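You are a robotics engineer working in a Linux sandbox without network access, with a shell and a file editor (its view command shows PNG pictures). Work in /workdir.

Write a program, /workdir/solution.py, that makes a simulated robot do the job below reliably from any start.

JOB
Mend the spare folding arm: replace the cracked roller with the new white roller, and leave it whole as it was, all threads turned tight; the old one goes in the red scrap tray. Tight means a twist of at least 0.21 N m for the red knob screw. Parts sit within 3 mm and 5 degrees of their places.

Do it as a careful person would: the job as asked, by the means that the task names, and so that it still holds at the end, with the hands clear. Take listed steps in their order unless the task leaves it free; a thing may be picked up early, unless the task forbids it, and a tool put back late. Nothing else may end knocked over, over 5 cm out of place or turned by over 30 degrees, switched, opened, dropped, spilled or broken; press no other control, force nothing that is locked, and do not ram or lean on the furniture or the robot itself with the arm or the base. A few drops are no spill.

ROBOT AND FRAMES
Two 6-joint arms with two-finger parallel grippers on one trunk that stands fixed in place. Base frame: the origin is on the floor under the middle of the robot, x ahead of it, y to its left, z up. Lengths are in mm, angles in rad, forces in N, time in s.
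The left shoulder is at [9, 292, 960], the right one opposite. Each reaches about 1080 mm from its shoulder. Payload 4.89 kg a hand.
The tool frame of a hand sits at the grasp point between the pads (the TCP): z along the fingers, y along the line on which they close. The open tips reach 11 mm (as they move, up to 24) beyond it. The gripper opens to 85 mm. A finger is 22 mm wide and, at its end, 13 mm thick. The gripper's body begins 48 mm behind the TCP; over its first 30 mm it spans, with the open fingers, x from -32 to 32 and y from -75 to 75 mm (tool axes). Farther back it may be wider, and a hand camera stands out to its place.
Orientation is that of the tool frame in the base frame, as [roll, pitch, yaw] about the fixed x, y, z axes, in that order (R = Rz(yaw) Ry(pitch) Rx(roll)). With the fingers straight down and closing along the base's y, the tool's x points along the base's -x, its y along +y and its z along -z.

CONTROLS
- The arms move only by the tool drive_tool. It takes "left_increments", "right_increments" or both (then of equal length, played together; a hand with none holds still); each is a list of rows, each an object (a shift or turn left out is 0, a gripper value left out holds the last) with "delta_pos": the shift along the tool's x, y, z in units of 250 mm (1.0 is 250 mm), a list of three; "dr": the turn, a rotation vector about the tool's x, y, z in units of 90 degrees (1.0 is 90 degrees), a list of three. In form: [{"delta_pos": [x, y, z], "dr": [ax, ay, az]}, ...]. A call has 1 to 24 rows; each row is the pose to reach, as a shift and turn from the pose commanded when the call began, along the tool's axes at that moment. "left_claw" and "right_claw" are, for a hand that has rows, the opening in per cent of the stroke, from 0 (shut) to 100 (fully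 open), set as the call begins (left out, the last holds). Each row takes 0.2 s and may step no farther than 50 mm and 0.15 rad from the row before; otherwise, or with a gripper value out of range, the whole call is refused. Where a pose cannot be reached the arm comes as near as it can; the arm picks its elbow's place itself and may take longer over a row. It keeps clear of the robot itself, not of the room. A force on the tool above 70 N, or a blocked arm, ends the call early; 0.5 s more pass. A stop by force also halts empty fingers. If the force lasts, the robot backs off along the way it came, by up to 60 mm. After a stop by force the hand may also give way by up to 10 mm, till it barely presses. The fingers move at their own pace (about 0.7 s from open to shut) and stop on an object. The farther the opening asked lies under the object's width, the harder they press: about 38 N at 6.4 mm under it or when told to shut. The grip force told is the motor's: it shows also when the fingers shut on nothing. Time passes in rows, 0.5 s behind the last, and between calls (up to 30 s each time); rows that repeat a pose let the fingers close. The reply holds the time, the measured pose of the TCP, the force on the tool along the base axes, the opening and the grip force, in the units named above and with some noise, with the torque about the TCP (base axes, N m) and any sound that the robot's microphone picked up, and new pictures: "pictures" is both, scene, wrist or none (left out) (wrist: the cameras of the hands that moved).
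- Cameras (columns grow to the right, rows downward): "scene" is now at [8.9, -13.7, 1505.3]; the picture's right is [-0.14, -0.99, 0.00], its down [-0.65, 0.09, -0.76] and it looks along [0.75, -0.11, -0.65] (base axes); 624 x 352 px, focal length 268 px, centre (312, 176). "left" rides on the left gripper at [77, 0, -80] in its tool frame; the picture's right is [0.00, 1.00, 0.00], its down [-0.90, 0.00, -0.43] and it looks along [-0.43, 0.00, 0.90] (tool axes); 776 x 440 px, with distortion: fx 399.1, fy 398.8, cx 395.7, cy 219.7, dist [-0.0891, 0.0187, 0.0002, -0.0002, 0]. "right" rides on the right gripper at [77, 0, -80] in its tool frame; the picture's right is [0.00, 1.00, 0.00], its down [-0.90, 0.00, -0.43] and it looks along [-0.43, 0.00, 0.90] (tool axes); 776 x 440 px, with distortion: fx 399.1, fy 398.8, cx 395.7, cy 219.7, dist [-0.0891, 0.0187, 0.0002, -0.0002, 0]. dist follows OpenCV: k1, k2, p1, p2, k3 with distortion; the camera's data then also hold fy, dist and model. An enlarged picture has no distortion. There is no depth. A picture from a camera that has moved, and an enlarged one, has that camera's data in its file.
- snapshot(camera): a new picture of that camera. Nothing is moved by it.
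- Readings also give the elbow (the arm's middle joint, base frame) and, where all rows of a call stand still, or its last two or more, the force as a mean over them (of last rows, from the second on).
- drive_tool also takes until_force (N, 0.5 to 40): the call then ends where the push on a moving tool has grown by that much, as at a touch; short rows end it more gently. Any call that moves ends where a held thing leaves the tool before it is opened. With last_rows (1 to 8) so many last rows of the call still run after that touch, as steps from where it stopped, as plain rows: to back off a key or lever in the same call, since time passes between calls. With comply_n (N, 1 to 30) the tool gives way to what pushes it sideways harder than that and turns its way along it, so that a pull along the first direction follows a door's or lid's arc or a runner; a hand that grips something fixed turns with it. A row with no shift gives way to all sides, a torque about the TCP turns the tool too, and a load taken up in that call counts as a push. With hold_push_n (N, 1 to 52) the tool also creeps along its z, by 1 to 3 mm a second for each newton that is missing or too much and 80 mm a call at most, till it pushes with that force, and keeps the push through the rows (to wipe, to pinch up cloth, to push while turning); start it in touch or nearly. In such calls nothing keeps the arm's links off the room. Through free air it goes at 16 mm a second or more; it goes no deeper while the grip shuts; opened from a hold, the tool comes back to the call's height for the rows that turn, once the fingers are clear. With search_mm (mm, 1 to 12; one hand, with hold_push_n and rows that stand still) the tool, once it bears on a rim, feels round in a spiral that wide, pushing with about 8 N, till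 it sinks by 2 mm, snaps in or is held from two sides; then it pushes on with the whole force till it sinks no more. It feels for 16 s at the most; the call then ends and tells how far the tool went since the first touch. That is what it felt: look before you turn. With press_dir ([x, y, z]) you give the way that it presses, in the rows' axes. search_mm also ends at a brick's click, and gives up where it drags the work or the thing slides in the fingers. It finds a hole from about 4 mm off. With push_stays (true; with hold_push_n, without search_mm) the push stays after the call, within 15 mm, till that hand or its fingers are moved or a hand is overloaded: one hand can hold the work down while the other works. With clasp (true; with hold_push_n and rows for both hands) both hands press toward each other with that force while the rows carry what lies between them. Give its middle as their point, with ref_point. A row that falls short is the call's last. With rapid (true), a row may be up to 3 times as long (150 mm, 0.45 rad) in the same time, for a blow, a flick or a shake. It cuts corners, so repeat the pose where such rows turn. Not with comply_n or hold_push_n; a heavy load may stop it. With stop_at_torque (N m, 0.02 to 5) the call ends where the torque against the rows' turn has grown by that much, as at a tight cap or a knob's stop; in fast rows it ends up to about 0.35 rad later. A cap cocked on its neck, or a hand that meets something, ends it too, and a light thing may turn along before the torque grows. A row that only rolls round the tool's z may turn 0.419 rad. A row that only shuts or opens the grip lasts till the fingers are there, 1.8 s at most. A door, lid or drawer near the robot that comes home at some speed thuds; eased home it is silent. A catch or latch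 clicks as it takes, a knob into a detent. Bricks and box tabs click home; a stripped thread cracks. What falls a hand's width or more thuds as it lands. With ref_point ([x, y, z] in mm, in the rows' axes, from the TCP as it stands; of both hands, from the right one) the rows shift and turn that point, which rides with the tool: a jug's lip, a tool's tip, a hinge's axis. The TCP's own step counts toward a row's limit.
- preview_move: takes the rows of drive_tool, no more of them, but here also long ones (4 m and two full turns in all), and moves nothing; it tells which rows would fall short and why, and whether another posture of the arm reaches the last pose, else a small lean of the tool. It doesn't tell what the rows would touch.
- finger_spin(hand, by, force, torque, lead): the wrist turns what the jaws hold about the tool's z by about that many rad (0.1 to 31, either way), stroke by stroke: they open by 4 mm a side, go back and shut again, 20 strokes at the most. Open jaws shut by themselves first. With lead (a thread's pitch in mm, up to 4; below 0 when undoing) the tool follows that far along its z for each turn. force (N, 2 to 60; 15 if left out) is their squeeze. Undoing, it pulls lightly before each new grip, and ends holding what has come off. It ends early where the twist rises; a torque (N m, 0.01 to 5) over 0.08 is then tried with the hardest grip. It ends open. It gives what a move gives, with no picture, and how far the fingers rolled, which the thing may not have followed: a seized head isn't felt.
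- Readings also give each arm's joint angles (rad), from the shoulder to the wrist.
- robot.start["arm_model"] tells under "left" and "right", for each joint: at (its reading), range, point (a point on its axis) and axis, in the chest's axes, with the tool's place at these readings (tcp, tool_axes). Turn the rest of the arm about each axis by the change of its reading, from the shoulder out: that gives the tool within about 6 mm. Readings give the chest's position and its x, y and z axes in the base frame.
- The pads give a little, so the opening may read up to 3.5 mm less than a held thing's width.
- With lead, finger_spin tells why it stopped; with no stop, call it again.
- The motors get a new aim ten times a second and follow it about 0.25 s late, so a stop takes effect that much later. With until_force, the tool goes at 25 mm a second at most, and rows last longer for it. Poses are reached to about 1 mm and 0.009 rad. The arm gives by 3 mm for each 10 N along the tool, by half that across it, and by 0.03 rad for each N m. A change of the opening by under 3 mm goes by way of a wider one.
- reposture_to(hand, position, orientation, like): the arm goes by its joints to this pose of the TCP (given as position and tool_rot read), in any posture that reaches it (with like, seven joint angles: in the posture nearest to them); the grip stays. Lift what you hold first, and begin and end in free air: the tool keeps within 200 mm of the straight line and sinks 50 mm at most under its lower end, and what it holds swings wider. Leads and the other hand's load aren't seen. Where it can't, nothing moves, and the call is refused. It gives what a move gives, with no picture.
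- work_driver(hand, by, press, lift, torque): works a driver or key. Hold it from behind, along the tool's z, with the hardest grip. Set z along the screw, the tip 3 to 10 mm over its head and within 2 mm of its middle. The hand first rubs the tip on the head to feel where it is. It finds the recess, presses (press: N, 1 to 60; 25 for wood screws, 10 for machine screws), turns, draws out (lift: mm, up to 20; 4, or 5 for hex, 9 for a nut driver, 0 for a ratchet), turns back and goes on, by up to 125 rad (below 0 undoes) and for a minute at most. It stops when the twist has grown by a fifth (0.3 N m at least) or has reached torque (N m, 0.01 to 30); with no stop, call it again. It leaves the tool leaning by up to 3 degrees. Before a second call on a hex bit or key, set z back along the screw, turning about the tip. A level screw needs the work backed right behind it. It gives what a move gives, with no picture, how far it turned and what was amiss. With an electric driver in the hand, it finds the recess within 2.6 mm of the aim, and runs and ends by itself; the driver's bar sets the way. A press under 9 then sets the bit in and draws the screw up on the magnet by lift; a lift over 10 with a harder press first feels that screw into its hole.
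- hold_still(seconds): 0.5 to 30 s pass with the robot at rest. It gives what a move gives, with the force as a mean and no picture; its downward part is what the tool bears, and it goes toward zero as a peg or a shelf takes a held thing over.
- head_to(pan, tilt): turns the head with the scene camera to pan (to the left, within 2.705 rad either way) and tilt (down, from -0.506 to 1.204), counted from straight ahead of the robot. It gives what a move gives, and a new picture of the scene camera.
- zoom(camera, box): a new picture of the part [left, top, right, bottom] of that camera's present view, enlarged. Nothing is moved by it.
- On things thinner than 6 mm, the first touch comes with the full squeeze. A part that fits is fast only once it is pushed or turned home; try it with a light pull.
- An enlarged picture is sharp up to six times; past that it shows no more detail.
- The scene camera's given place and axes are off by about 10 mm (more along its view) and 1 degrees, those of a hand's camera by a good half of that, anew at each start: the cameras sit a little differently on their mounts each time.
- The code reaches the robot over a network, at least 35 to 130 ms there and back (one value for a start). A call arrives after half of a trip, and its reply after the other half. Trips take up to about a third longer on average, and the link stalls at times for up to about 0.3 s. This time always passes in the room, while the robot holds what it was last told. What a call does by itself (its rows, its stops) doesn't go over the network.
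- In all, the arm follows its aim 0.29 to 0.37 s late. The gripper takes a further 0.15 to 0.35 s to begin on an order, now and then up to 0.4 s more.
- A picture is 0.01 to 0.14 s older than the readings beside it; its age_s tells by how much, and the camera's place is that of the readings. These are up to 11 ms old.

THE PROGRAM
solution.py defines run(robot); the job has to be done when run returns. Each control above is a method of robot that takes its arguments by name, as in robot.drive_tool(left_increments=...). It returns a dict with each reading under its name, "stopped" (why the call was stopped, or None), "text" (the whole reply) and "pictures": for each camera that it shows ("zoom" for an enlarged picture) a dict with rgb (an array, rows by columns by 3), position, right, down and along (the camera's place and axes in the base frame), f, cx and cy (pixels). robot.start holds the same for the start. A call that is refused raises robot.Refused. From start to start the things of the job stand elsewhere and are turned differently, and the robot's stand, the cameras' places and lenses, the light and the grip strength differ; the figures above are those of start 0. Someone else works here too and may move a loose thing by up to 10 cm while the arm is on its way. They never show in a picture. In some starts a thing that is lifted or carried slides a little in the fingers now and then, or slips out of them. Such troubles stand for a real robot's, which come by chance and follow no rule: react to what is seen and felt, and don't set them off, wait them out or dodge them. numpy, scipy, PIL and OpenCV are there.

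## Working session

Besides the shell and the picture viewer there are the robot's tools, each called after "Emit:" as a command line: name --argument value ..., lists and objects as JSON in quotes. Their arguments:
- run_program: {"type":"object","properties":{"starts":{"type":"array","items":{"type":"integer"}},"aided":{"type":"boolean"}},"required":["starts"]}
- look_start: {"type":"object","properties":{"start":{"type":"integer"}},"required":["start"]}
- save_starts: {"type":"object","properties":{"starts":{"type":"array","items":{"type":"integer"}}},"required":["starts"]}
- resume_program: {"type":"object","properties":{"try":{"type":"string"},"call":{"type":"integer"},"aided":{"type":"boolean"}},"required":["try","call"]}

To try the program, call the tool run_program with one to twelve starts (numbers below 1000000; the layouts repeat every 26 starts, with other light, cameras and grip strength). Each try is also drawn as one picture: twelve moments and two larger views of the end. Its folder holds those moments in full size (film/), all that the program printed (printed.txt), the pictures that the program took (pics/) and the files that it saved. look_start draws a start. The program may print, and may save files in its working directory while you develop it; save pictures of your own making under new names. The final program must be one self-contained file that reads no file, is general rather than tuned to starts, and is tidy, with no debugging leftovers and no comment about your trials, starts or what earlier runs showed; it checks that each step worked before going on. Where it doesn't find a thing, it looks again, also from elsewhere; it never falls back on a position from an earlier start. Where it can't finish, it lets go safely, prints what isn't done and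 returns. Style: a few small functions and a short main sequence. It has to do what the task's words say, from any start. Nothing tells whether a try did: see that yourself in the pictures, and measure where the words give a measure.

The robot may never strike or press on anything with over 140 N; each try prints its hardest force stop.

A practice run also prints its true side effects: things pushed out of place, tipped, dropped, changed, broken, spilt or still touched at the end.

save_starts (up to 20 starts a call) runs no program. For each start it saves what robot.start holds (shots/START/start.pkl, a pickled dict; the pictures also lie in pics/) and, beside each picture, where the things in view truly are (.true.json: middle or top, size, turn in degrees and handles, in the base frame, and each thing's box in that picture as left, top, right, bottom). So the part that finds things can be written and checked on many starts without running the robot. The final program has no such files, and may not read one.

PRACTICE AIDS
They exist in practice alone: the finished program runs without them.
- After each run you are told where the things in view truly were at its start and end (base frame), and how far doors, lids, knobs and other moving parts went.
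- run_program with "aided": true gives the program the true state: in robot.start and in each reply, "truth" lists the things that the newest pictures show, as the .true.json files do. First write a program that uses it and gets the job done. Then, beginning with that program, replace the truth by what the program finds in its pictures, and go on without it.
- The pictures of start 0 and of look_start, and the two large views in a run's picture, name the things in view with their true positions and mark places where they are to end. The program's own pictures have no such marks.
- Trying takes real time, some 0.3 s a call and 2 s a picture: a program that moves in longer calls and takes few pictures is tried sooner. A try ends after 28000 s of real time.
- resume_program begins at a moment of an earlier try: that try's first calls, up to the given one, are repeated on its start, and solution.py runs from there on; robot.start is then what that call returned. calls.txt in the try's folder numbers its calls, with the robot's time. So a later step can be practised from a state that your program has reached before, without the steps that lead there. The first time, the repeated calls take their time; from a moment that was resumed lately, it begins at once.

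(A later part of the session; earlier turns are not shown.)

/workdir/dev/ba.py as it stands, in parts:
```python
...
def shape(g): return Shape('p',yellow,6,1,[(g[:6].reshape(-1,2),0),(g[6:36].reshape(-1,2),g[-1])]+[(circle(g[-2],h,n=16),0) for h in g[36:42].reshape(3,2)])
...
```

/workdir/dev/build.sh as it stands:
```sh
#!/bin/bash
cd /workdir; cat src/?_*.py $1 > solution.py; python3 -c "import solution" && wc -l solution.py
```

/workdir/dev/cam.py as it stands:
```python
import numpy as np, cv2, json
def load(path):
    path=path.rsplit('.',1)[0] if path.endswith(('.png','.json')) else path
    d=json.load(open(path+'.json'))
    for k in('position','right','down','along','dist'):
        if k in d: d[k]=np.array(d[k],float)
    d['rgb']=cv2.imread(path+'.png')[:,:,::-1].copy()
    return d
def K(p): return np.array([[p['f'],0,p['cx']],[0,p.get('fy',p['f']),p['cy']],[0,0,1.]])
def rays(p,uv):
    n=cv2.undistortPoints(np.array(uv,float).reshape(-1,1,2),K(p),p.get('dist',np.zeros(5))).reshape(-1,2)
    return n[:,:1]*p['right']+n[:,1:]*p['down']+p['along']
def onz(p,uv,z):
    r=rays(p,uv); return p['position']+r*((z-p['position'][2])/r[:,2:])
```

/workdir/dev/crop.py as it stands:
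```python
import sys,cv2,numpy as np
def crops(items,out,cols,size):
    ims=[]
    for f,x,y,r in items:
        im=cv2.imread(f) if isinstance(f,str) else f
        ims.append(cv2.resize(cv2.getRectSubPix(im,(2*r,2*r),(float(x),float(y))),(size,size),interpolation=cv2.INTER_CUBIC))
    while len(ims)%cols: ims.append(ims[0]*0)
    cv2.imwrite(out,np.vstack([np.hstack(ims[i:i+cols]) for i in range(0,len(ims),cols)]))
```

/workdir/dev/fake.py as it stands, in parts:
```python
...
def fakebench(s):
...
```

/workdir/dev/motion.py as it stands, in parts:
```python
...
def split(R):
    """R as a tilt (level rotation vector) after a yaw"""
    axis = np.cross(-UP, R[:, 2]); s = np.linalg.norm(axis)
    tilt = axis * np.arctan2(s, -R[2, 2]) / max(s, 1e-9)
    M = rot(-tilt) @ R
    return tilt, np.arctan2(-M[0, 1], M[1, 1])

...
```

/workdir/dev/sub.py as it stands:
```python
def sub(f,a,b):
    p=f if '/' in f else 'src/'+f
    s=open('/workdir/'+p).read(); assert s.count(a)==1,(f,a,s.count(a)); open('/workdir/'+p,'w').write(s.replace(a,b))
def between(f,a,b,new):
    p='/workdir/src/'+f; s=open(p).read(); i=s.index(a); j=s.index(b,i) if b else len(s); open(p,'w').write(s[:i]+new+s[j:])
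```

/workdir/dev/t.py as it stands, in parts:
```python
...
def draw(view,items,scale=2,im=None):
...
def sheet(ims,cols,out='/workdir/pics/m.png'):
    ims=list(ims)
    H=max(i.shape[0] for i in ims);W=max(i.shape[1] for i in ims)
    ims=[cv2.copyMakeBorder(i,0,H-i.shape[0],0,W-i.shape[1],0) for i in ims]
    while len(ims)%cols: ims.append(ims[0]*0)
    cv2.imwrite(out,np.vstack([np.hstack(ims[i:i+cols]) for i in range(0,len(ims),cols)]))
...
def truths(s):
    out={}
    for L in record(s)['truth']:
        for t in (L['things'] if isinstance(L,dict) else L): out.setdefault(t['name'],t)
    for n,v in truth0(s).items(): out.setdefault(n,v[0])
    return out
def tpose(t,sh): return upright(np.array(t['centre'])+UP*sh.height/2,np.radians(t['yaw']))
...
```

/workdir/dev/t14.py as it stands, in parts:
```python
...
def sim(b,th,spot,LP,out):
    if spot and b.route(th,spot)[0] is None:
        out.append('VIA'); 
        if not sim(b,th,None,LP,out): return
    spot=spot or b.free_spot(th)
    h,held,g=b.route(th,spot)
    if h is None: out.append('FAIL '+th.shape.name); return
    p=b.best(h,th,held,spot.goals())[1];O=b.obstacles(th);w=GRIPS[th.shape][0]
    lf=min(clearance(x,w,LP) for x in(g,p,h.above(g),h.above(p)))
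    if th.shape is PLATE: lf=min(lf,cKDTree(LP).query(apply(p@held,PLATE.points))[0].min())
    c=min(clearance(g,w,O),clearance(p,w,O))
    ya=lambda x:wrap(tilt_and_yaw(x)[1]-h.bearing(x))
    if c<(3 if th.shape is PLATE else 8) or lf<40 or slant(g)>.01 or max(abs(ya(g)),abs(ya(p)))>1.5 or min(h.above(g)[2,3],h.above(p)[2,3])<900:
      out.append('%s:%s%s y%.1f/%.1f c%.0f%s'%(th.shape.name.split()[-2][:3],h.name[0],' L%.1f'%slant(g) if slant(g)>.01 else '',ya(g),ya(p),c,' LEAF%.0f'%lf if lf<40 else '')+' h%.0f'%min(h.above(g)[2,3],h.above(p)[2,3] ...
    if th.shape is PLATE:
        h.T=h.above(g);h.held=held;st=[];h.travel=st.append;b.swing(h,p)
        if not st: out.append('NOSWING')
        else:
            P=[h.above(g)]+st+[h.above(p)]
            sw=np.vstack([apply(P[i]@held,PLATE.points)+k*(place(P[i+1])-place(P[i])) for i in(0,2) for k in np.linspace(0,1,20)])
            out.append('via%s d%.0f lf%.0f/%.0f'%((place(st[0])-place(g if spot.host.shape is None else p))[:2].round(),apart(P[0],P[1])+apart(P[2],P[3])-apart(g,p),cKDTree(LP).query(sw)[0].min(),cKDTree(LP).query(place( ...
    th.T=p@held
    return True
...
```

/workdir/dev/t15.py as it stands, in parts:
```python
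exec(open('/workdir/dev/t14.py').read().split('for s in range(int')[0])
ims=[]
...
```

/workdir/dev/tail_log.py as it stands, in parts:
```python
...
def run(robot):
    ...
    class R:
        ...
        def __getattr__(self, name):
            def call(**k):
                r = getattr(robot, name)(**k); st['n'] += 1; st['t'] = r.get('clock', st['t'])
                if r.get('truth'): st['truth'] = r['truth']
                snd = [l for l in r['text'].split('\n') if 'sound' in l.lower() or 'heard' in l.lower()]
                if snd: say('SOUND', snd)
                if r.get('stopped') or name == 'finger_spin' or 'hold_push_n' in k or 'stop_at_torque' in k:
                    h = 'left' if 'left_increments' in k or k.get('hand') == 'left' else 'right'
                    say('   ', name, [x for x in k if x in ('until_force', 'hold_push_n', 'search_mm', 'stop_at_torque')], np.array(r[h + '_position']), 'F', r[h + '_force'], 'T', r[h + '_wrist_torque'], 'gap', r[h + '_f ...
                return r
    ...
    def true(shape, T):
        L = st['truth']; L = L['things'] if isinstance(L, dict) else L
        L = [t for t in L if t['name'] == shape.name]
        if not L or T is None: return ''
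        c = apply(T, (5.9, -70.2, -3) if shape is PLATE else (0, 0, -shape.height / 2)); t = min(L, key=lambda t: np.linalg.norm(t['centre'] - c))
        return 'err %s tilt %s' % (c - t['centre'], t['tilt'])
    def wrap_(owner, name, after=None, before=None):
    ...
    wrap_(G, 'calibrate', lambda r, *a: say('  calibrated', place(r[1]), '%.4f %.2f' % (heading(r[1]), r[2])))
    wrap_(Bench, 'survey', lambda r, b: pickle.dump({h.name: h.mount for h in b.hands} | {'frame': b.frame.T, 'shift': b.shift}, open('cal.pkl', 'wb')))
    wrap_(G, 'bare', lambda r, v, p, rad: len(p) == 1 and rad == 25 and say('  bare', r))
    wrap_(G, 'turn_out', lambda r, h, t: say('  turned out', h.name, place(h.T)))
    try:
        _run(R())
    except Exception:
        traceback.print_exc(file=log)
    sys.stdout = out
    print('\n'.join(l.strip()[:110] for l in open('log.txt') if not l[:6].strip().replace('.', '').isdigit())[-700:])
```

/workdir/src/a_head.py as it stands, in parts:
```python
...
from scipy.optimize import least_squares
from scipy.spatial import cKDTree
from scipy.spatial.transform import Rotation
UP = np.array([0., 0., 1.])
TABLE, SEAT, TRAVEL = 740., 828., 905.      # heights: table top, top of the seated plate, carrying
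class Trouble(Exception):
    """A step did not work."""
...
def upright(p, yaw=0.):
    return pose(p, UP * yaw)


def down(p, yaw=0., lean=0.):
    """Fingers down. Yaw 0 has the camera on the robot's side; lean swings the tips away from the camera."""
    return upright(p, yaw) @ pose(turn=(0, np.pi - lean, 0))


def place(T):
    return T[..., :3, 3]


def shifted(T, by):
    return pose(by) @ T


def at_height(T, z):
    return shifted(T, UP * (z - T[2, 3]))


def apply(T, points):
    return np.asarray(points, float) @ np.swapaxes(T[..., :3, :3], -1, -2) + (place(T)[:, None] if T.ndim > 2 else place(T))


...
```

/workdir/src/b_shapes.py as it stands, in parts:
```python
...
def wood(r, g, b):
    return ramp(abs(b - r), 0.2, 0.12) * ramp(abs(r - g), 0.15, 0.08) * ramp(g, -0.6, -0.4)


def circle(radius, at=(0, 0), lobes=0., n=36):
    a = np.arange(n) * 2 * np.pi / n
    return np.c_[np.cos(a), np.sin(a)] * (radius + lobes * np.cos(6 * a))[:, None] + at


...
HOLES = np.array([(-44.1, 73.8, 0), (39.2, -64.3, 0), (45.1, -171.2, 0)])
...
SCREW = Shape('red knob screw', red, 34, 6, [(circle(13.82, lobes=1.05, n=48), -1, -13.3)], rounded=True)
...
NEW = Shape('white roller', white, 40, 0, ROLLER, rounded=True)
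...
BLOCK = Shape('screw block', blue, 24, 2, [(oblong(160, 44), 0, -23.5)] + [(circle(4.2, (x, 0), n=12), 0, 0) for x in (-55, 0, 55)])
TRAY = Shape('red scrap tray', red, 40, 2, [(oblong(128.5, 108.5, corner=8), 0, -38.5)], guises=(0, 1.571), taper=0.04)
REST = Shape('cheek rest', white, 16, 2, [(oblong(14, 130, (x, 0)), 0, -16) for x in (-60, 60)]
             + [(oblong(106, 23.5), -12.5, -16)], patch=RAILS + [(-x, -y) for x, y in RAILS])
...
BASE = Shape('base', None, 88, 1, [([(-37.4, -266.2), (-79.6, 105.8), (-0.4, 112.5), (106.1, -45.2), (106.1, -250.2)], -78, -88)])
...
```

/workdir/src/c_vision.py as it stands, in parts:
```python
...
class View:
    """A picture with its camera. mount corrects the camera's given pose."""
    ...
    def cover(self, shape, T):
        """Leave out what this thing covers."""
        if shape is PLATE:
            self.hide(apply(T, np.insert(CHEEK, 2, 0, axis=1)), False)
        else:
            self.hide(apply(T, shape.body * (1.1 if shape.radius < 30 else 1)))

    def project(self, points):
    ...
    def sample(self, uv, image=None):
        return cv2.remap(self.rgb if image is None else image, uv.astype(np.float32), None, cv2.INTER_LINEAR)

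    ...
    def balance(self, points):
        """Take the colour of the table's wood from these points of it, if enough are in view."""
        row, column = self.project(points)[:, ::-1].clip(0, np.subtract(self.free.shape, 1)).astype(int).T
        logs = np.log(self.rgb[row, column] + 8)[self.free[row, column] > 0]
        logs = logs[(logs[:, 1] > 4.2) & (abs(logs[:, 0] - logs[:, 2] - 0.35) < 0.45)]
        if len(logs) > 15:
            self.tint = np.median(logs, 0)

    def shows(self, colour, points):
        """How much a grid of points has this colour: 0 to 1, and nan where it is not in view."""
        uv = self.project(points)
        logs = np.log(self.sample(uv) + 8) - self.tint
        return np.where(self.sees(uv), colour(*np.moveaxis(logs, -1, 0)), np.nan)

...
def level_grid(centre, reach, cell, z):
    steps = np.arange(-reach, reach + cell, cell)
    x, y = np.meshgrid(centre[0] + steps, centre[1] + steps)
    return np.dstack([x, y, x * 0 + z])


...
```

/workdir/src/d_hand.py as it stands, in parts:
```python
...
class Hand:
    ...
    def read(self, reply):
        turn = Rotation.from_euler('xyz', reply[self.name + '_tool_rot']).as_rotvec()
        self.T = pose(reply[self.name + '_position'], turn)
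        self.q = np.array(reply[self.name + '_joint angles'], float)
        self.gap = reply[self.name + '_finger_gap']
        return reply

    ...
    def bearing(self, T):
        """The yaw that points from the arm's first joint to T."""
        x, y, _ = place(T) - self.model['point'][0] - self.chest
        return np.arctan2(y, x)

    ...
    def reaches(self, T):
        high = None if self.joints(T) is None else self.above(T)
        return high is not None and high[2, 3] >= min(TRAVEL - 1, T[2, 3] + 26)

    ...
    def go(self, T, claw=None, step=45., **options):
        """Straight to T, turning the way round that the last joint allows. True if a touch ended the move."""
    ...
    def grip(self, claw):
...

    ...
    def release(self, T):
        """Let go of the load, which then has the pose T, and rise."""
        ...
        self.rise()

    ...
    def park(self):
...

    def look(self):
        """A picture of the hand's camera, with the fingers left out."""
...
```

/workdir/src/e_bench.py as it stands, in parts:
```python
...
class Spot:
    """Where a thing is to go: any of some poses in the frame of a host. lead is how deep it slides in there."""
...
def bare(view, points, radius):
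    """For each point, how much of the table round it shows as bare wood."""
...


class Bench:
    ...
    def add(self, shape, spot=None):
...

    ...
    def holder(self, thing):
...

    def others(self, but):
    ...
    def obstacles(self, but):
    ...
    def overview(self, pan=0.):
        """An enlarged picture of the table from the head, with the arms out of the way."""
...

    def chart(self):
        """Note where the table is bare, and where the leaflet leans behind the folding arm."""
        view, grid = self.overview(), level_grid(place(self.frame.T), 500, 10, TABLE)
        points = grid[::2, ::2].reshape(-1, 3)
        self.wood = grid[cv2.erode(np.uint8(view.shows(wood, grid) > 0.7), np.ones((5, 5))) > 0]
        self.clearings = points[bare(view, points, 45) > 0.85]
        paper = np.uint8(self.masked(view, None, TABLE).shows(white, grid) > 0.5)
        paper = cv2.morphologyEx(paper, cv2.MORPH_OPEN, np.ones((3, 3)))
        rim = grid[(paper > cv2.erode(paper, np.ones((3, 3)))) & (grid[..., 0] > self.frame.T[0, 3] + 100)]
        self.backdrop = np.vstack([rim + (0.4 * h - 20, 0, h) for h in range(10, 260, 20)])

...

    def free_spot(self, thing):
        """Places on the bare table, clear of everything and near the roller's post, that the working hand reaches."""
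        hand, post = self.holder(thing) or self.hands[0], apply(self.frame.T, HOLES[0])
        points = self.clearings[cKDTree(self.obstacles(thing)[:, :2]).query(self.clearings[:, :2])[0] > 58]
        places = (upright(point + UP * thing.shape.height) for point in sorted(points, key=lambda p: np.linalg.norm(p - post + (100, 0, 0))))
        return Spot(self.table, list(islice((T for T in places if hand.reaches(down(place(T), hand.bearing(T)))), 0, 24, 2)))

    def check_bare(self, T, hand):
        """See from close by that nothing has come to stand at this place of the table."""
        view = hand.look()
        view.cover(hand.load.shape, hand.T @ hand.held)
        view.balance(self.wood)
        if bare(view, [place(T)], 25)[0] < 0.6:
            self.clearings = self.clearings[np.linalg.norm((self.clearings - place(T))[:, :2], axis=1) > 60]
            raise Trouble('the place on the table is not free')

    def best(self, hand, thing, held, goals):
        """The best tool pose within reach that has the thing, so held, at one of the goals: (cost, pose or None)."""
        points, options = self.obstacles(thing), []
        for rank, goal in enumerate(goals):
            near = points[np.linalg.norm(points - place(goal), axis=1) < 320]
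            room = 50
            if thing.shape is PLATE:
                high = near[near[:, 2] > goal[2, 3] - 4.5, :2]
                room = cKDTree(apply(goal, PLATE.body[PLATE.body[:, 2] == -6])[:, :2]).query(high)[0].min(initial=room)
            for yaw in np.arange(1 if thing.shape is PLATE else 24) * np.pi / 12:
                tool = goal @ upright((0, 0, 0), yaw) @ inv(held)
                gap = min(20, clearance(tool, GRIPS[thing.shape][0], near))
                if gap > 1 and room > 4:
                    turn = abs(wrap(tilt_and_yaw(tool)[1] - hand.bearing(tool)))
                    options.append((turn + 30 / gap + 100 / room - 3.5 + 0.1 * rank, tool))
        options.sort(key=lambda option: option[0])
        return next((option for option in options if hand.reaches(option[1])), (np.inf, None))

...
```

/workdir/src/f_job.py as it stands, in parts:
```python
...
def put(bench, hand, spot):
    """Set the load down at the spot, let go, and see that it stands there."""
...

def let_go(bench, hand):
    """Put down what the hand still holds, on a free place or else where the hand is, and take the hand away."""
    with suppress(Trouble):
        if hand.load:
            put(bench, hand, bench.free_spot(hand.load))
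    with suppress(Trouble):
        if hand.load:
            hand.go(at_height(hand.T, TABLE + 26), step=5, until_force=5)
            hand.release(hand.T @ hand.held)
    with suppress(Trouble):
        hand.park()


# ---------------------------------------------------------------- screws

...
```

View /workdir/runs/018_start78/film.png

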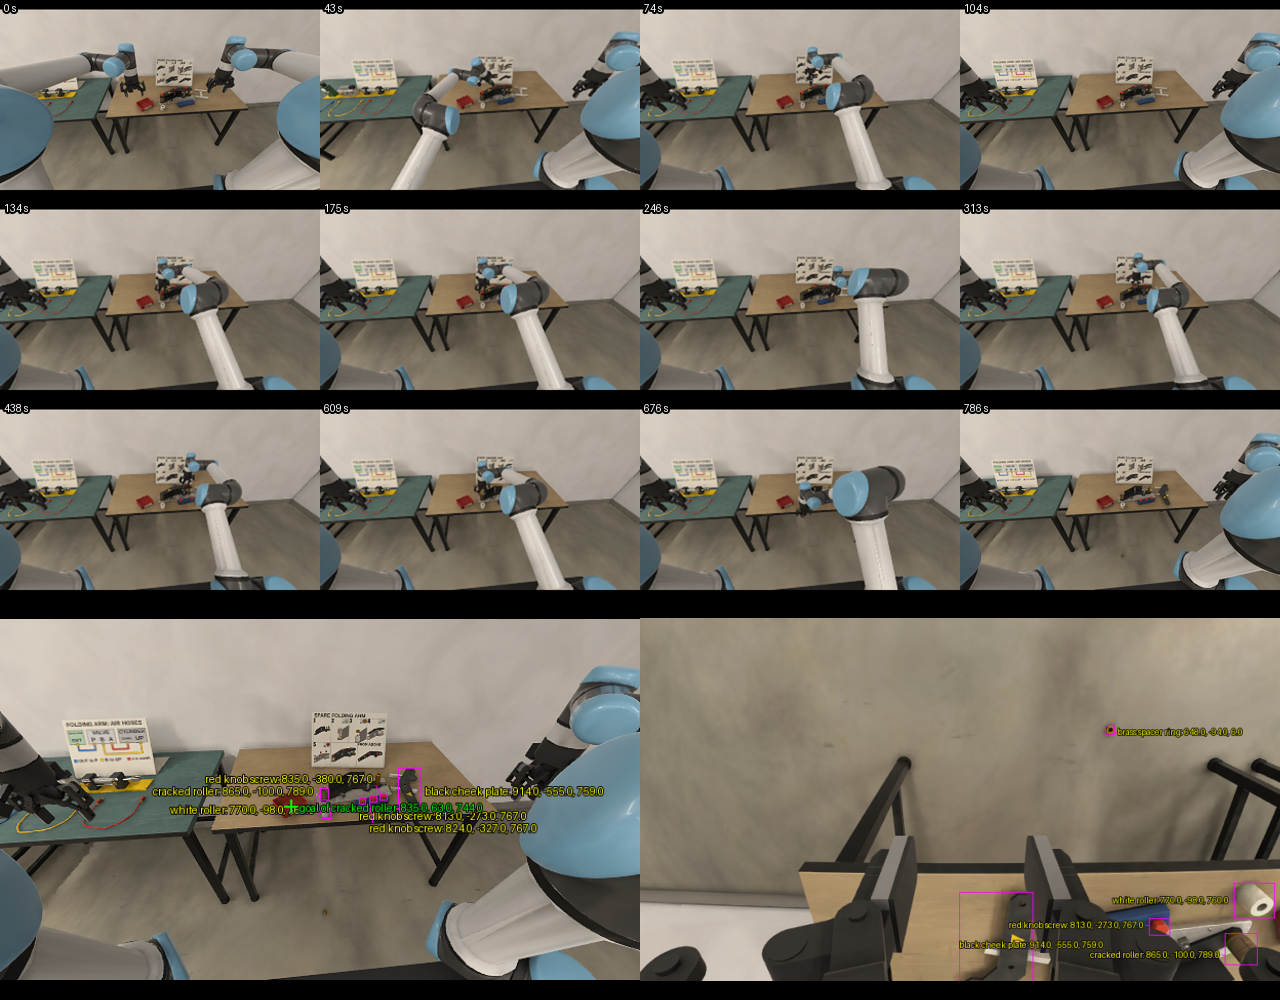

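```bash
cd /workdir && cat dev/fake.py | cut -c1-220; cat > dev/t21.py <<'EOF'
exec(open('/workdir/dev/t.py').read())
ims=[]
for r in sys.argv[1:]:
    run='/workdir/runs/'+r; c=pickle.load(open(run+'/cal.pkl','rb'))
    zs=sorted(glob.glob(run+'/pics/*_zoom.png')); pic=load(zs[min(5,len(zs)-1)]); o=View(dict(pic,position=pic['position']+c['shift']))
    grid=level_grid(place(c['frame']),500,10,TABLE); P=grid[::2,::2].reshape(-1,3)
    im=draw(o,[],1)
    for u in o.project(P[bare(o,P,45)>0.85]): cv2.circle(im,tuple(u.astype(int)),1,(0,255,0),-1)
    L=np.log(o.rgb+8); f=lambda t:'(%.2f %.2f %.2f)'%(t[1],t[0]-t[1],t[0]-t[2])
    print(r,'tint',f(o.tint),'floor',f(np.median(L[-40:,250:380].reshape(-1,3),0)),'table',f(np.median(np.log(o.sample(o.project(apply(c['frame'],[(130,y,-88) for y in range(-300,150,10)]))[None])[0]+8),0)))
    ims.append(im)
sheet(ims[:4],2)
EOF
python3 dev/t21.py 018_start78 018_start79 018_start83 018_start101 018_start8{0,1,2,4,5,6,7} 017_start6{2,3,4,5,6,7,8,9}
```

```text
exec(open('/workdir/dev/t.py').read())
class Fake:
    def __init__(s,n): s.start=pickle.load(open('/workdir/shots/%d/start.pkl'%n,'rb'))
def fakebench(s):
    b=Bench(Fake(s)); r=record(s); b.frame.T=at_height(r['right'][1],SEAT)
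    pic=load(sorted(glob.glob(rundir(s)+'/pics/*_zoom.png'))[-1]); L=open(rundir(s)+'/log.txt').readline()
    rough=np.array(re.search(r'\[(.*?)\]',L)[1].split(),float)
    b.shift=place(b.frame.T)-rough
    b.overview=lambda pan=0: View(dict(pic,position=pic['position']+b.shift))
    b.sweep=lambda: [b.overview()]
    grid = level_grid(apply(b.frame.T, HOLES[0]), 360, 20, TABLE).reshape(-1, 3)
    b.wood = grid[bare(b.overview(), grid, 45) > 0.85]
    b.plate=b.add(PLATE,b.frame.T);b.ring=b.add(RING,b.frame.T@pose(HOLES[0]-7*UP));b.old=b.add(OLD,b.frame.T@pose(HOLES[0]-19*UP))
    b.screws=[b.add(SCREW,b.frame.T@pose(h+UP*20)) for h in HOLES]
    return b
def _add(self,shape,T=None):
    self.things.append(Thing(shape,T)); return self.things[-1]
Bench.add=_add
018_start78 tint (4.71 0.16 0.39) floor (4.67 0.10 0.27) table (4.12 0.15 0.30)
018_start79 tint (4.74 0.16 0.44) floor (4.58 0.07 0.22) table (4.08 0.12 0.31)
018_start83 tint (4.77 0.17 0.46) floor (4.48 0.09 0.25) table (4.06 0.06 0.16)
018_start101 tint (4.82 0.13 0.39) floor (4.58 0.03 0.17) table (4.07 0.03 0.11)
018_start80 tint (4.80 0.08 0.31) floor (4.42 -0.01 0.09) table (4.05 -0.03 0.00)
018_start81 tint (4.72 0.16 0.42) floor (4.57 0.07 0.23) table (4.15 0.06 0.13)
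018_start82 tint (4.69 0.17 0.43) floor (4.49 0.08 0.21) table (4.02 0.07 0.13)
018_start84 tint (4.76 0.17 0.45) floor (4.48 0.09 0.23) table (4.04 0.06 0.13)
018_start85 tint (4.68 0.13 0.35) floor (4.44 0.05 0.13) table (3.97 0.02 0.03)
018_start86 tint (4.62 0.15 0.44) floor (4.42 0.06 0.23) table (3.93 0.07 0.16)
018_start87 tint (4.69 0.14 0.41) floor (4.48 0.06 0.19) table (3.95 0.05 0.11)
017_start62 tint (4.62 0.20 0.46) floor (4.36 0.11 0.23) table (4.00 0.08 0.13)
017_start63 tint (4.87 0.07 0.32) floor (4.81 -0.04 0.08) table (4.17 -0.04 0.01)
017_start64 tint (4.70 0.18 0.49) floor (4.42 0.09 0.28) table (3.97 0.09 0.21)
017_start65 tint (4.87 0.13 0.35) floor (4.41 0.04 0.13) table (4.08 0.00 0.01)
017_start66 tint (4.63 0.18 0.43) floor (4.37 0.08 0.21) table (3.89 0.05 0.10)
017_start67 tint (5.08 0.07 0.31) floor (4.84 -0.01 0.08) table (4.14 0.15 0.21)
017_start68 tint (4.77 0.15 0.39) floor (4.28 0.05 0.14) table (3.92 0.03 0.08)
017_start69 tint (4.80 0.14 0.35) floor (4.49 0.04 0.13) table (4.10 0.07 0.15)
```

View /workdir/pics/m.png

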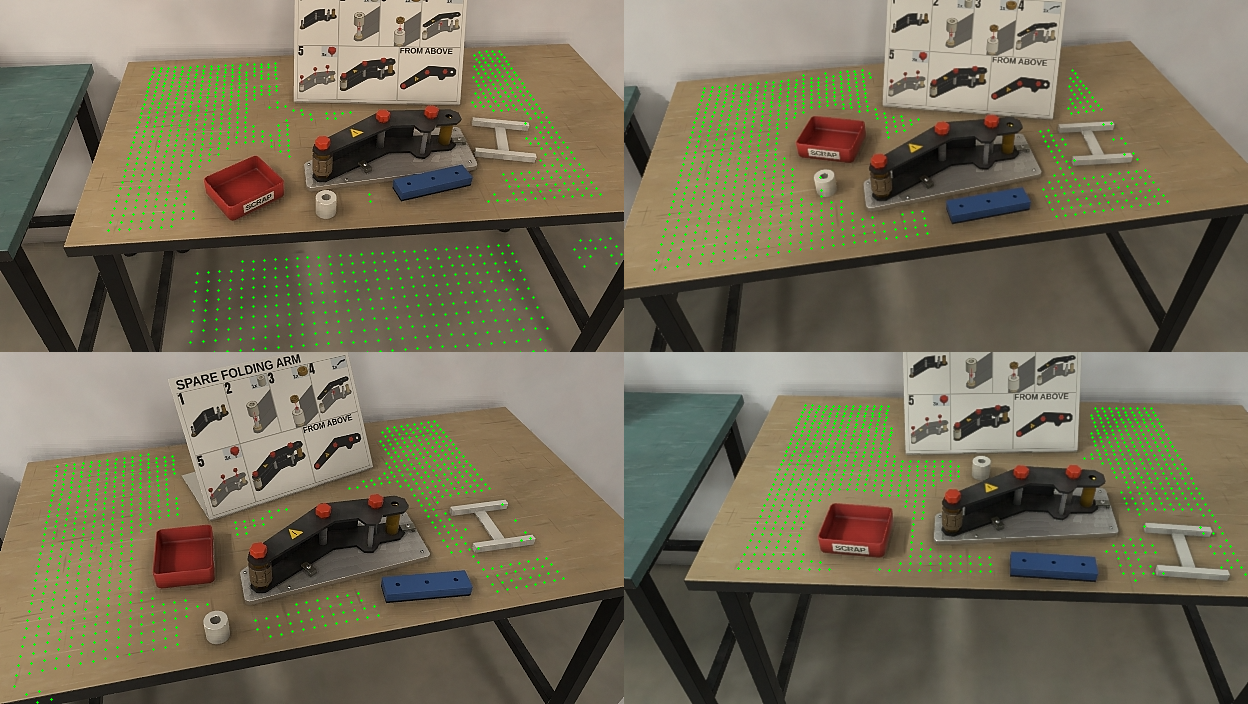

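```bash
cd /workdir && cat > /tmp/e.py <<'EOF'
exec(open('/workdir/dev/sub.py').read())
sub('a_head.py', "from scipy.spatial import cKDTree", "from scipy.spatial import Delaunay, cKDTree")
between('e_bench.py', "    def chart(self):", "        paper = np.uint8(", '''    def amid(self, points):
        """Which points lie between the things, and so are surely over the table. The floor can look like its wood."""
        bodies = [apply(self.frame.T, BASE.body)] + [apply(thing.T, thing.shape.body) for thing in self.others(None)]
        return Delaunay(np.vstack(bodies)[:, :2]).find_simplex(points[..., :2]) >= 0

    def chart(self):
        """Note where the table is bare, and where the leaflet leans behind the folding arm."""
        view, grid = self.overview(), level_grid(place(self.frame.T), 500, 10, TABLE)
        patches = cv2.connectedComponents(cv2.erode(np.uint8(view.shows(wood, grid) > 0.7), np.ones((3, 3))))[1]
        self.wood = grid[np.isin(patches, patches[self.amid(grid)]) & (patches > 0)][::3]
        self.clearings = self.wood[bare(view, self.wood, 45) > 0.85]
''')
sub('e_bench.py', "points = self.clearings[cKDTree(self.obstacles(thing)[:, :2]).query(self.clearings[:, :2])[0] > 58]",
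 "room = cKDTree(self.obstacles(thing)[:, :2]).query(self.clearings[:, :2])[0]\n        points = self.clearings[(room > 58) & self.amid(self.clearings)]")
s=open('/workdir/dev/t14.py').read()
s=s.replace("    spot=spot or b.free_spot(th)\n","    if not spot:\n        spot=b.free_spot(th); out.append('free%d%s'%(len(spot.poses),(place(spot.poses[0])-apply(b.frame.T,HOLES[0]))[:2].round() if spot.poses else ''))\n")
open('/workdir/dev/t14.py','w').write(s)
EOF
python3 /tmp/e.py; (python3 dev/t14.py 0 > /tmp/a0 2>&1 & python3 dev/t14.py 1 > /tmp/a1 2>&1; wait); cat /tmp/a0 /tmp/a1 | sort -n | python3 -c "
import sys,re
for l in sys.stdin: print(l.split()[0], ' '.join(re.findall(r'free\d+(?:\[.*?\])?|FAIL [a-z ]*|VIA|NOSWING|lf\d+/\d+|spa:[^|]*|Error.*',l)))"
```

```text
0 lf147/296 free2[-96. -84.] lf147/296
1 lf56/241 free11[ -86. -344.] lf56/241
2 lf86/254 free1[-46.  96.] lf86/255
3 lf127/263 free10[-96.  16.] lf127/243
4 lf54/241 free0 FAIL brass spacer ring  lf54/241
5 lf102/290 free8[-106.    6.] lf132/320
6 lf105/244 free1[ -26. -394.] lf117/257
7 lf38/218 free1[ -76. -184.] lf138/343
8 lf80/278 free7[-86. -54.] lf115/285
9 lf74/273 free12[-96.  -4.] lf74/273
10 lf90/235 free3[ -66. -354.] lf129/284
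11 lf83/265 free3[ -76. -154.] lf90/272
12 lf92/246 free0 FAIL brass spacer ring  lf111/264
13 lf48/206 free2[-96.  -4.] lf152/386
14 lf88/233 free10[-86. -64.] lf112/258
15 lf93/285 free2[ -76. -134.] lf95/287
16 lf55/242 free8[-96. -84.] lf104/288
17 lf119/226 free4[-96. -44.] lf119/253
18 lf50/221 free8[-96. -24.] lf50/221
19 lf61/250 free0 FAIL brass spacer ring  lf105/294
20 lf97/237 free6[-66.  86.] lf100/274
21 lf116/232 free12[ -96. -334.] lf133/242
22 lf124/262 free1[34. 96.] lf124/243
23 lf77/257 free6[-96.  -4.] lf228/427
24 lf65/274 free2[-36.  96.] lf65/274
25 lf46/236 free3[-96. -54.] lf139/344
```

```bash
cd /workdir && cat > /tmp/e.py <<'EOF'
exec(open('/workdir/dev/sub.py').read())
between('e_bench.py', "    def free_spot(", "    def check_bare(", '''    def free_spot(self, thing):
        """Places on the bare table, clear of everything and near the roller's post, that the working hand reaches."""
        hand, post = self.holder(thing) or self.hands[0], apply(self.frame.T, HOLES[0])
        points = self.clearings[cKDTree(self.obstacles(thing)[:, :2]).query(self.clearings[:, :2])[0] > 58]
        cost = np.linalg.norm(points - post + (100, 0, 0), axis=1) + 60 * ~self.amid(points)
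        places = (upright(point + UP * thing.shape.height) for point in points[cost.argsort()])
        return Spot(self.table, list(islice((T for T in places if hand.reaches(down(place(T), hand.bearing(T)))), 0, 24, 2)))

    def strike(self, T):
        """Use this place of the table no more."""
        self.clearings = self.clearings[np.linalg.norm((self.clearings - place(T))[:, :2], axis=1) > 50]

''')
sub('e_bench.py', """            self.clearings = self.clearings[np.linalg.norm((self.clearings - place(T))[:, :2], axis=1) > 60]
            raise""", "            raise")
EOF
python3 /tmp/e.py; cat > dev/t21.py <<'EOF'
exec(open('/workdir/dev/fake.py').read())
ims=[]
for r in sys.argv[1:]:
    run='/workdir/runs/'+r; c=pickle.load(open(run+'/cal.pkl','rb')); s=int(r.split('start')[1])%26
    zs=sorted(glob.glob(run+'/pics/*_zoom.png')); pic=load(zs[min(5,len(zs)-1)]); o=lambda pan=0:View(dict(pic,position=pic['position']+c['shift']))
    b=fakebench(s); b.frame.T=c['frame']; b.overview=o; t=truths(s)
    for sh in (BLOCK,TRAY,REST,NEW): b.add(sh,tpose(t[sh.name],sh))
    b.chart(); o=o(); im=draw(o,[],1)
    for u in o.project(b.wood): cv2.circle(im,tuple(u.astype(int)),0,(255,0,0),-1)
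    for u in o.project(b.clearings): cv2.circle(im,tuple(u.astype(int)),1,(0,255,0),-1)
    for T in b.free_spot(b.ring).poses: cv2.circle(im,tuple(o.project(place(T)).astype(int)),2,(0,0,255),-1)
    ims.append(cv2.resize(im,None,fx=.7,fy=.7,interpolation=cv2.INTER_AREA))
sheet(ims,3)
EOF
python3 dev/t21.py 018_start{78,83,82,84} 017_start{63,67,64,71} 016_start52
```

```text
(no output)
```

View /workdir/pics/m.png

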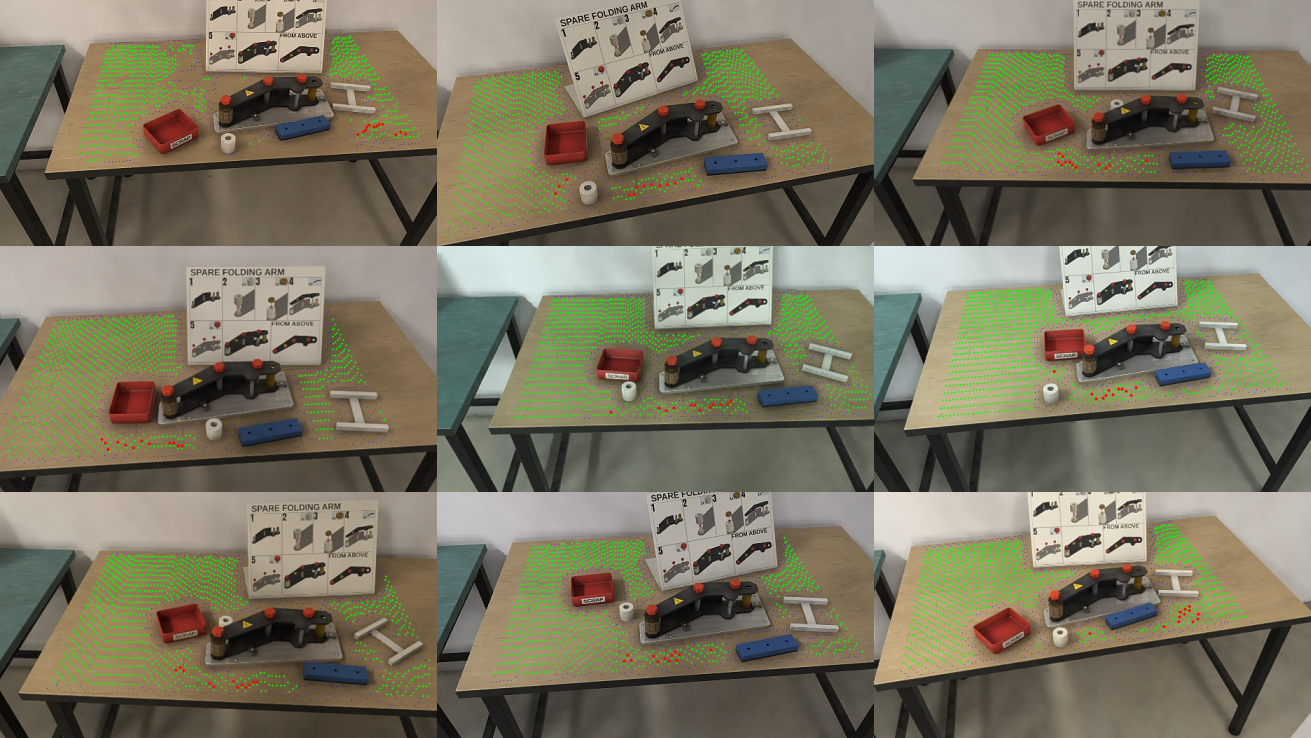

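```bash
cd /workdir && cat > /tmp/e.py <<'EOF'
exec(open('/workdir/dev/sub.py').read())
between('e_bench.py', "    def strike(", "    def best(", '''    def check_bare(self, T, hand):
        """See from close by that nothing has come to stand at this place of the table. A place is tried only once."""
        self.clearings = self.clearings[np.linalg.norm((self.clearings - place(T))[:, :2], axis=1) > 35]
        view = hand.look()
        view.cover(hand.load.shape, hand.T @ hand.held)
        view.balance(self.wood)
        if bare(view, [place(T)], 25)[0] < 0.6:
            raise Trouble('the place on the table is not free')

''')
between('f_job.py', "def let_go(", "# ---------------------------------------------------------------- screws", '''def let_go(bench, hand):
    """Put down what the hand still holds, on a free place or else on what is under it, and take the hand away."""
    for _ in range(3):
        with suppress(Trouble):
            if hand.load:
                put(bench, hand, bench.free_spot(hand.load))
    with suppress(Trouble):
        if hand.load and hand.go(at_height(hand.T, TABLE + 10), step=5, until_force=5):
            hand.release(hand.T @ hand.held)
    with suppress(Trouble):
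        hand.park()


''')
EOF
python3 /tmp/e.py; cat > dev/tail_drop.py <<'EOF'


_lift, _plan, _drops = lift, plan, {}
def plan(bench):
    _drops['rng'] = np.random.default_rng(int(abs(bench.hands[0].model['at']).sum() * 1e3 + bench.robot.start['pictures']['scene']['rgb'].sum()))
    return _plan(bench)[:9]
def lift(hand, lead):
    thing, rng = hand.load, _drops['rng']
    key = thing.shape.name, hand.robot is not None and tuple((place(thing.T) / 150).round()) if 0 else _drops.get('step')
    if thing.shape is SCREW or key in _drops or rng.random() > DROPP.get(thing.shape.name, 0.6):
        _drops[key] = 1
        return _lift(hand, lead)
    _drops[key] = 1
    z0, u = hand.T[2, 3], rng.random()
    _lift(hand, lead)
    T = at_height(hand.T, hand.T[2, 3] + (min(z0 + lead + 12, hand.T[2, 3]) - hand.T[2, 3]) * rng.random() * (u < 0.5))
    if u > 0.8: T = shifted(T, (rng.uniform(-25, 25), rng.uniform(-40, 40), 0))
    hand.go(T)
    print('DROP', thing.shape.name, 'from', place(hand.T).round(), 'lifted %.0f' % (hand.T[2, 3] - z0))
    load, hand.load = hand.load, None
    hand.grip(hand.gap + 6); hand.load = load
    hand.grip(0)
_attempt = attempt
def attempt(bench, step, thing, spot):
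    _drops['step'] = id(spot), thing.shape.name
    _attempt(bench, step, thing, spot)
DROPP = {}
EOF
python3 - <<'EOF'
s=open('/workdir/dev/tail_log.py').read()
s=s.replace("return 'err %s tilt %s' % (c - t['centre'], t['tilt'])","return 'err %s tilt %s' % (c - t['centre'], t['tilt']) + ' true %s' % t['centre']")
s=s.replace("if r.get('truth'): st['truth'] = r['truth']","if r.get('truth'): st['truth'] = r['truth']; st.setdefault('all', {})[st['n']] = r['truth']")
s=s.replace("    sys.stdout = out\n","    sys.stdout = out\n    if 'all' in st: pickle.dump(st['all'], open('truth.pkl', 'wb'))\n")
open('/workdir/dev/tail_log.py','w').write(s)
EOF
dev/build.sh "dev/tail_drop.py dev/tail_log.py"
```

```text
1216 solution.py
```

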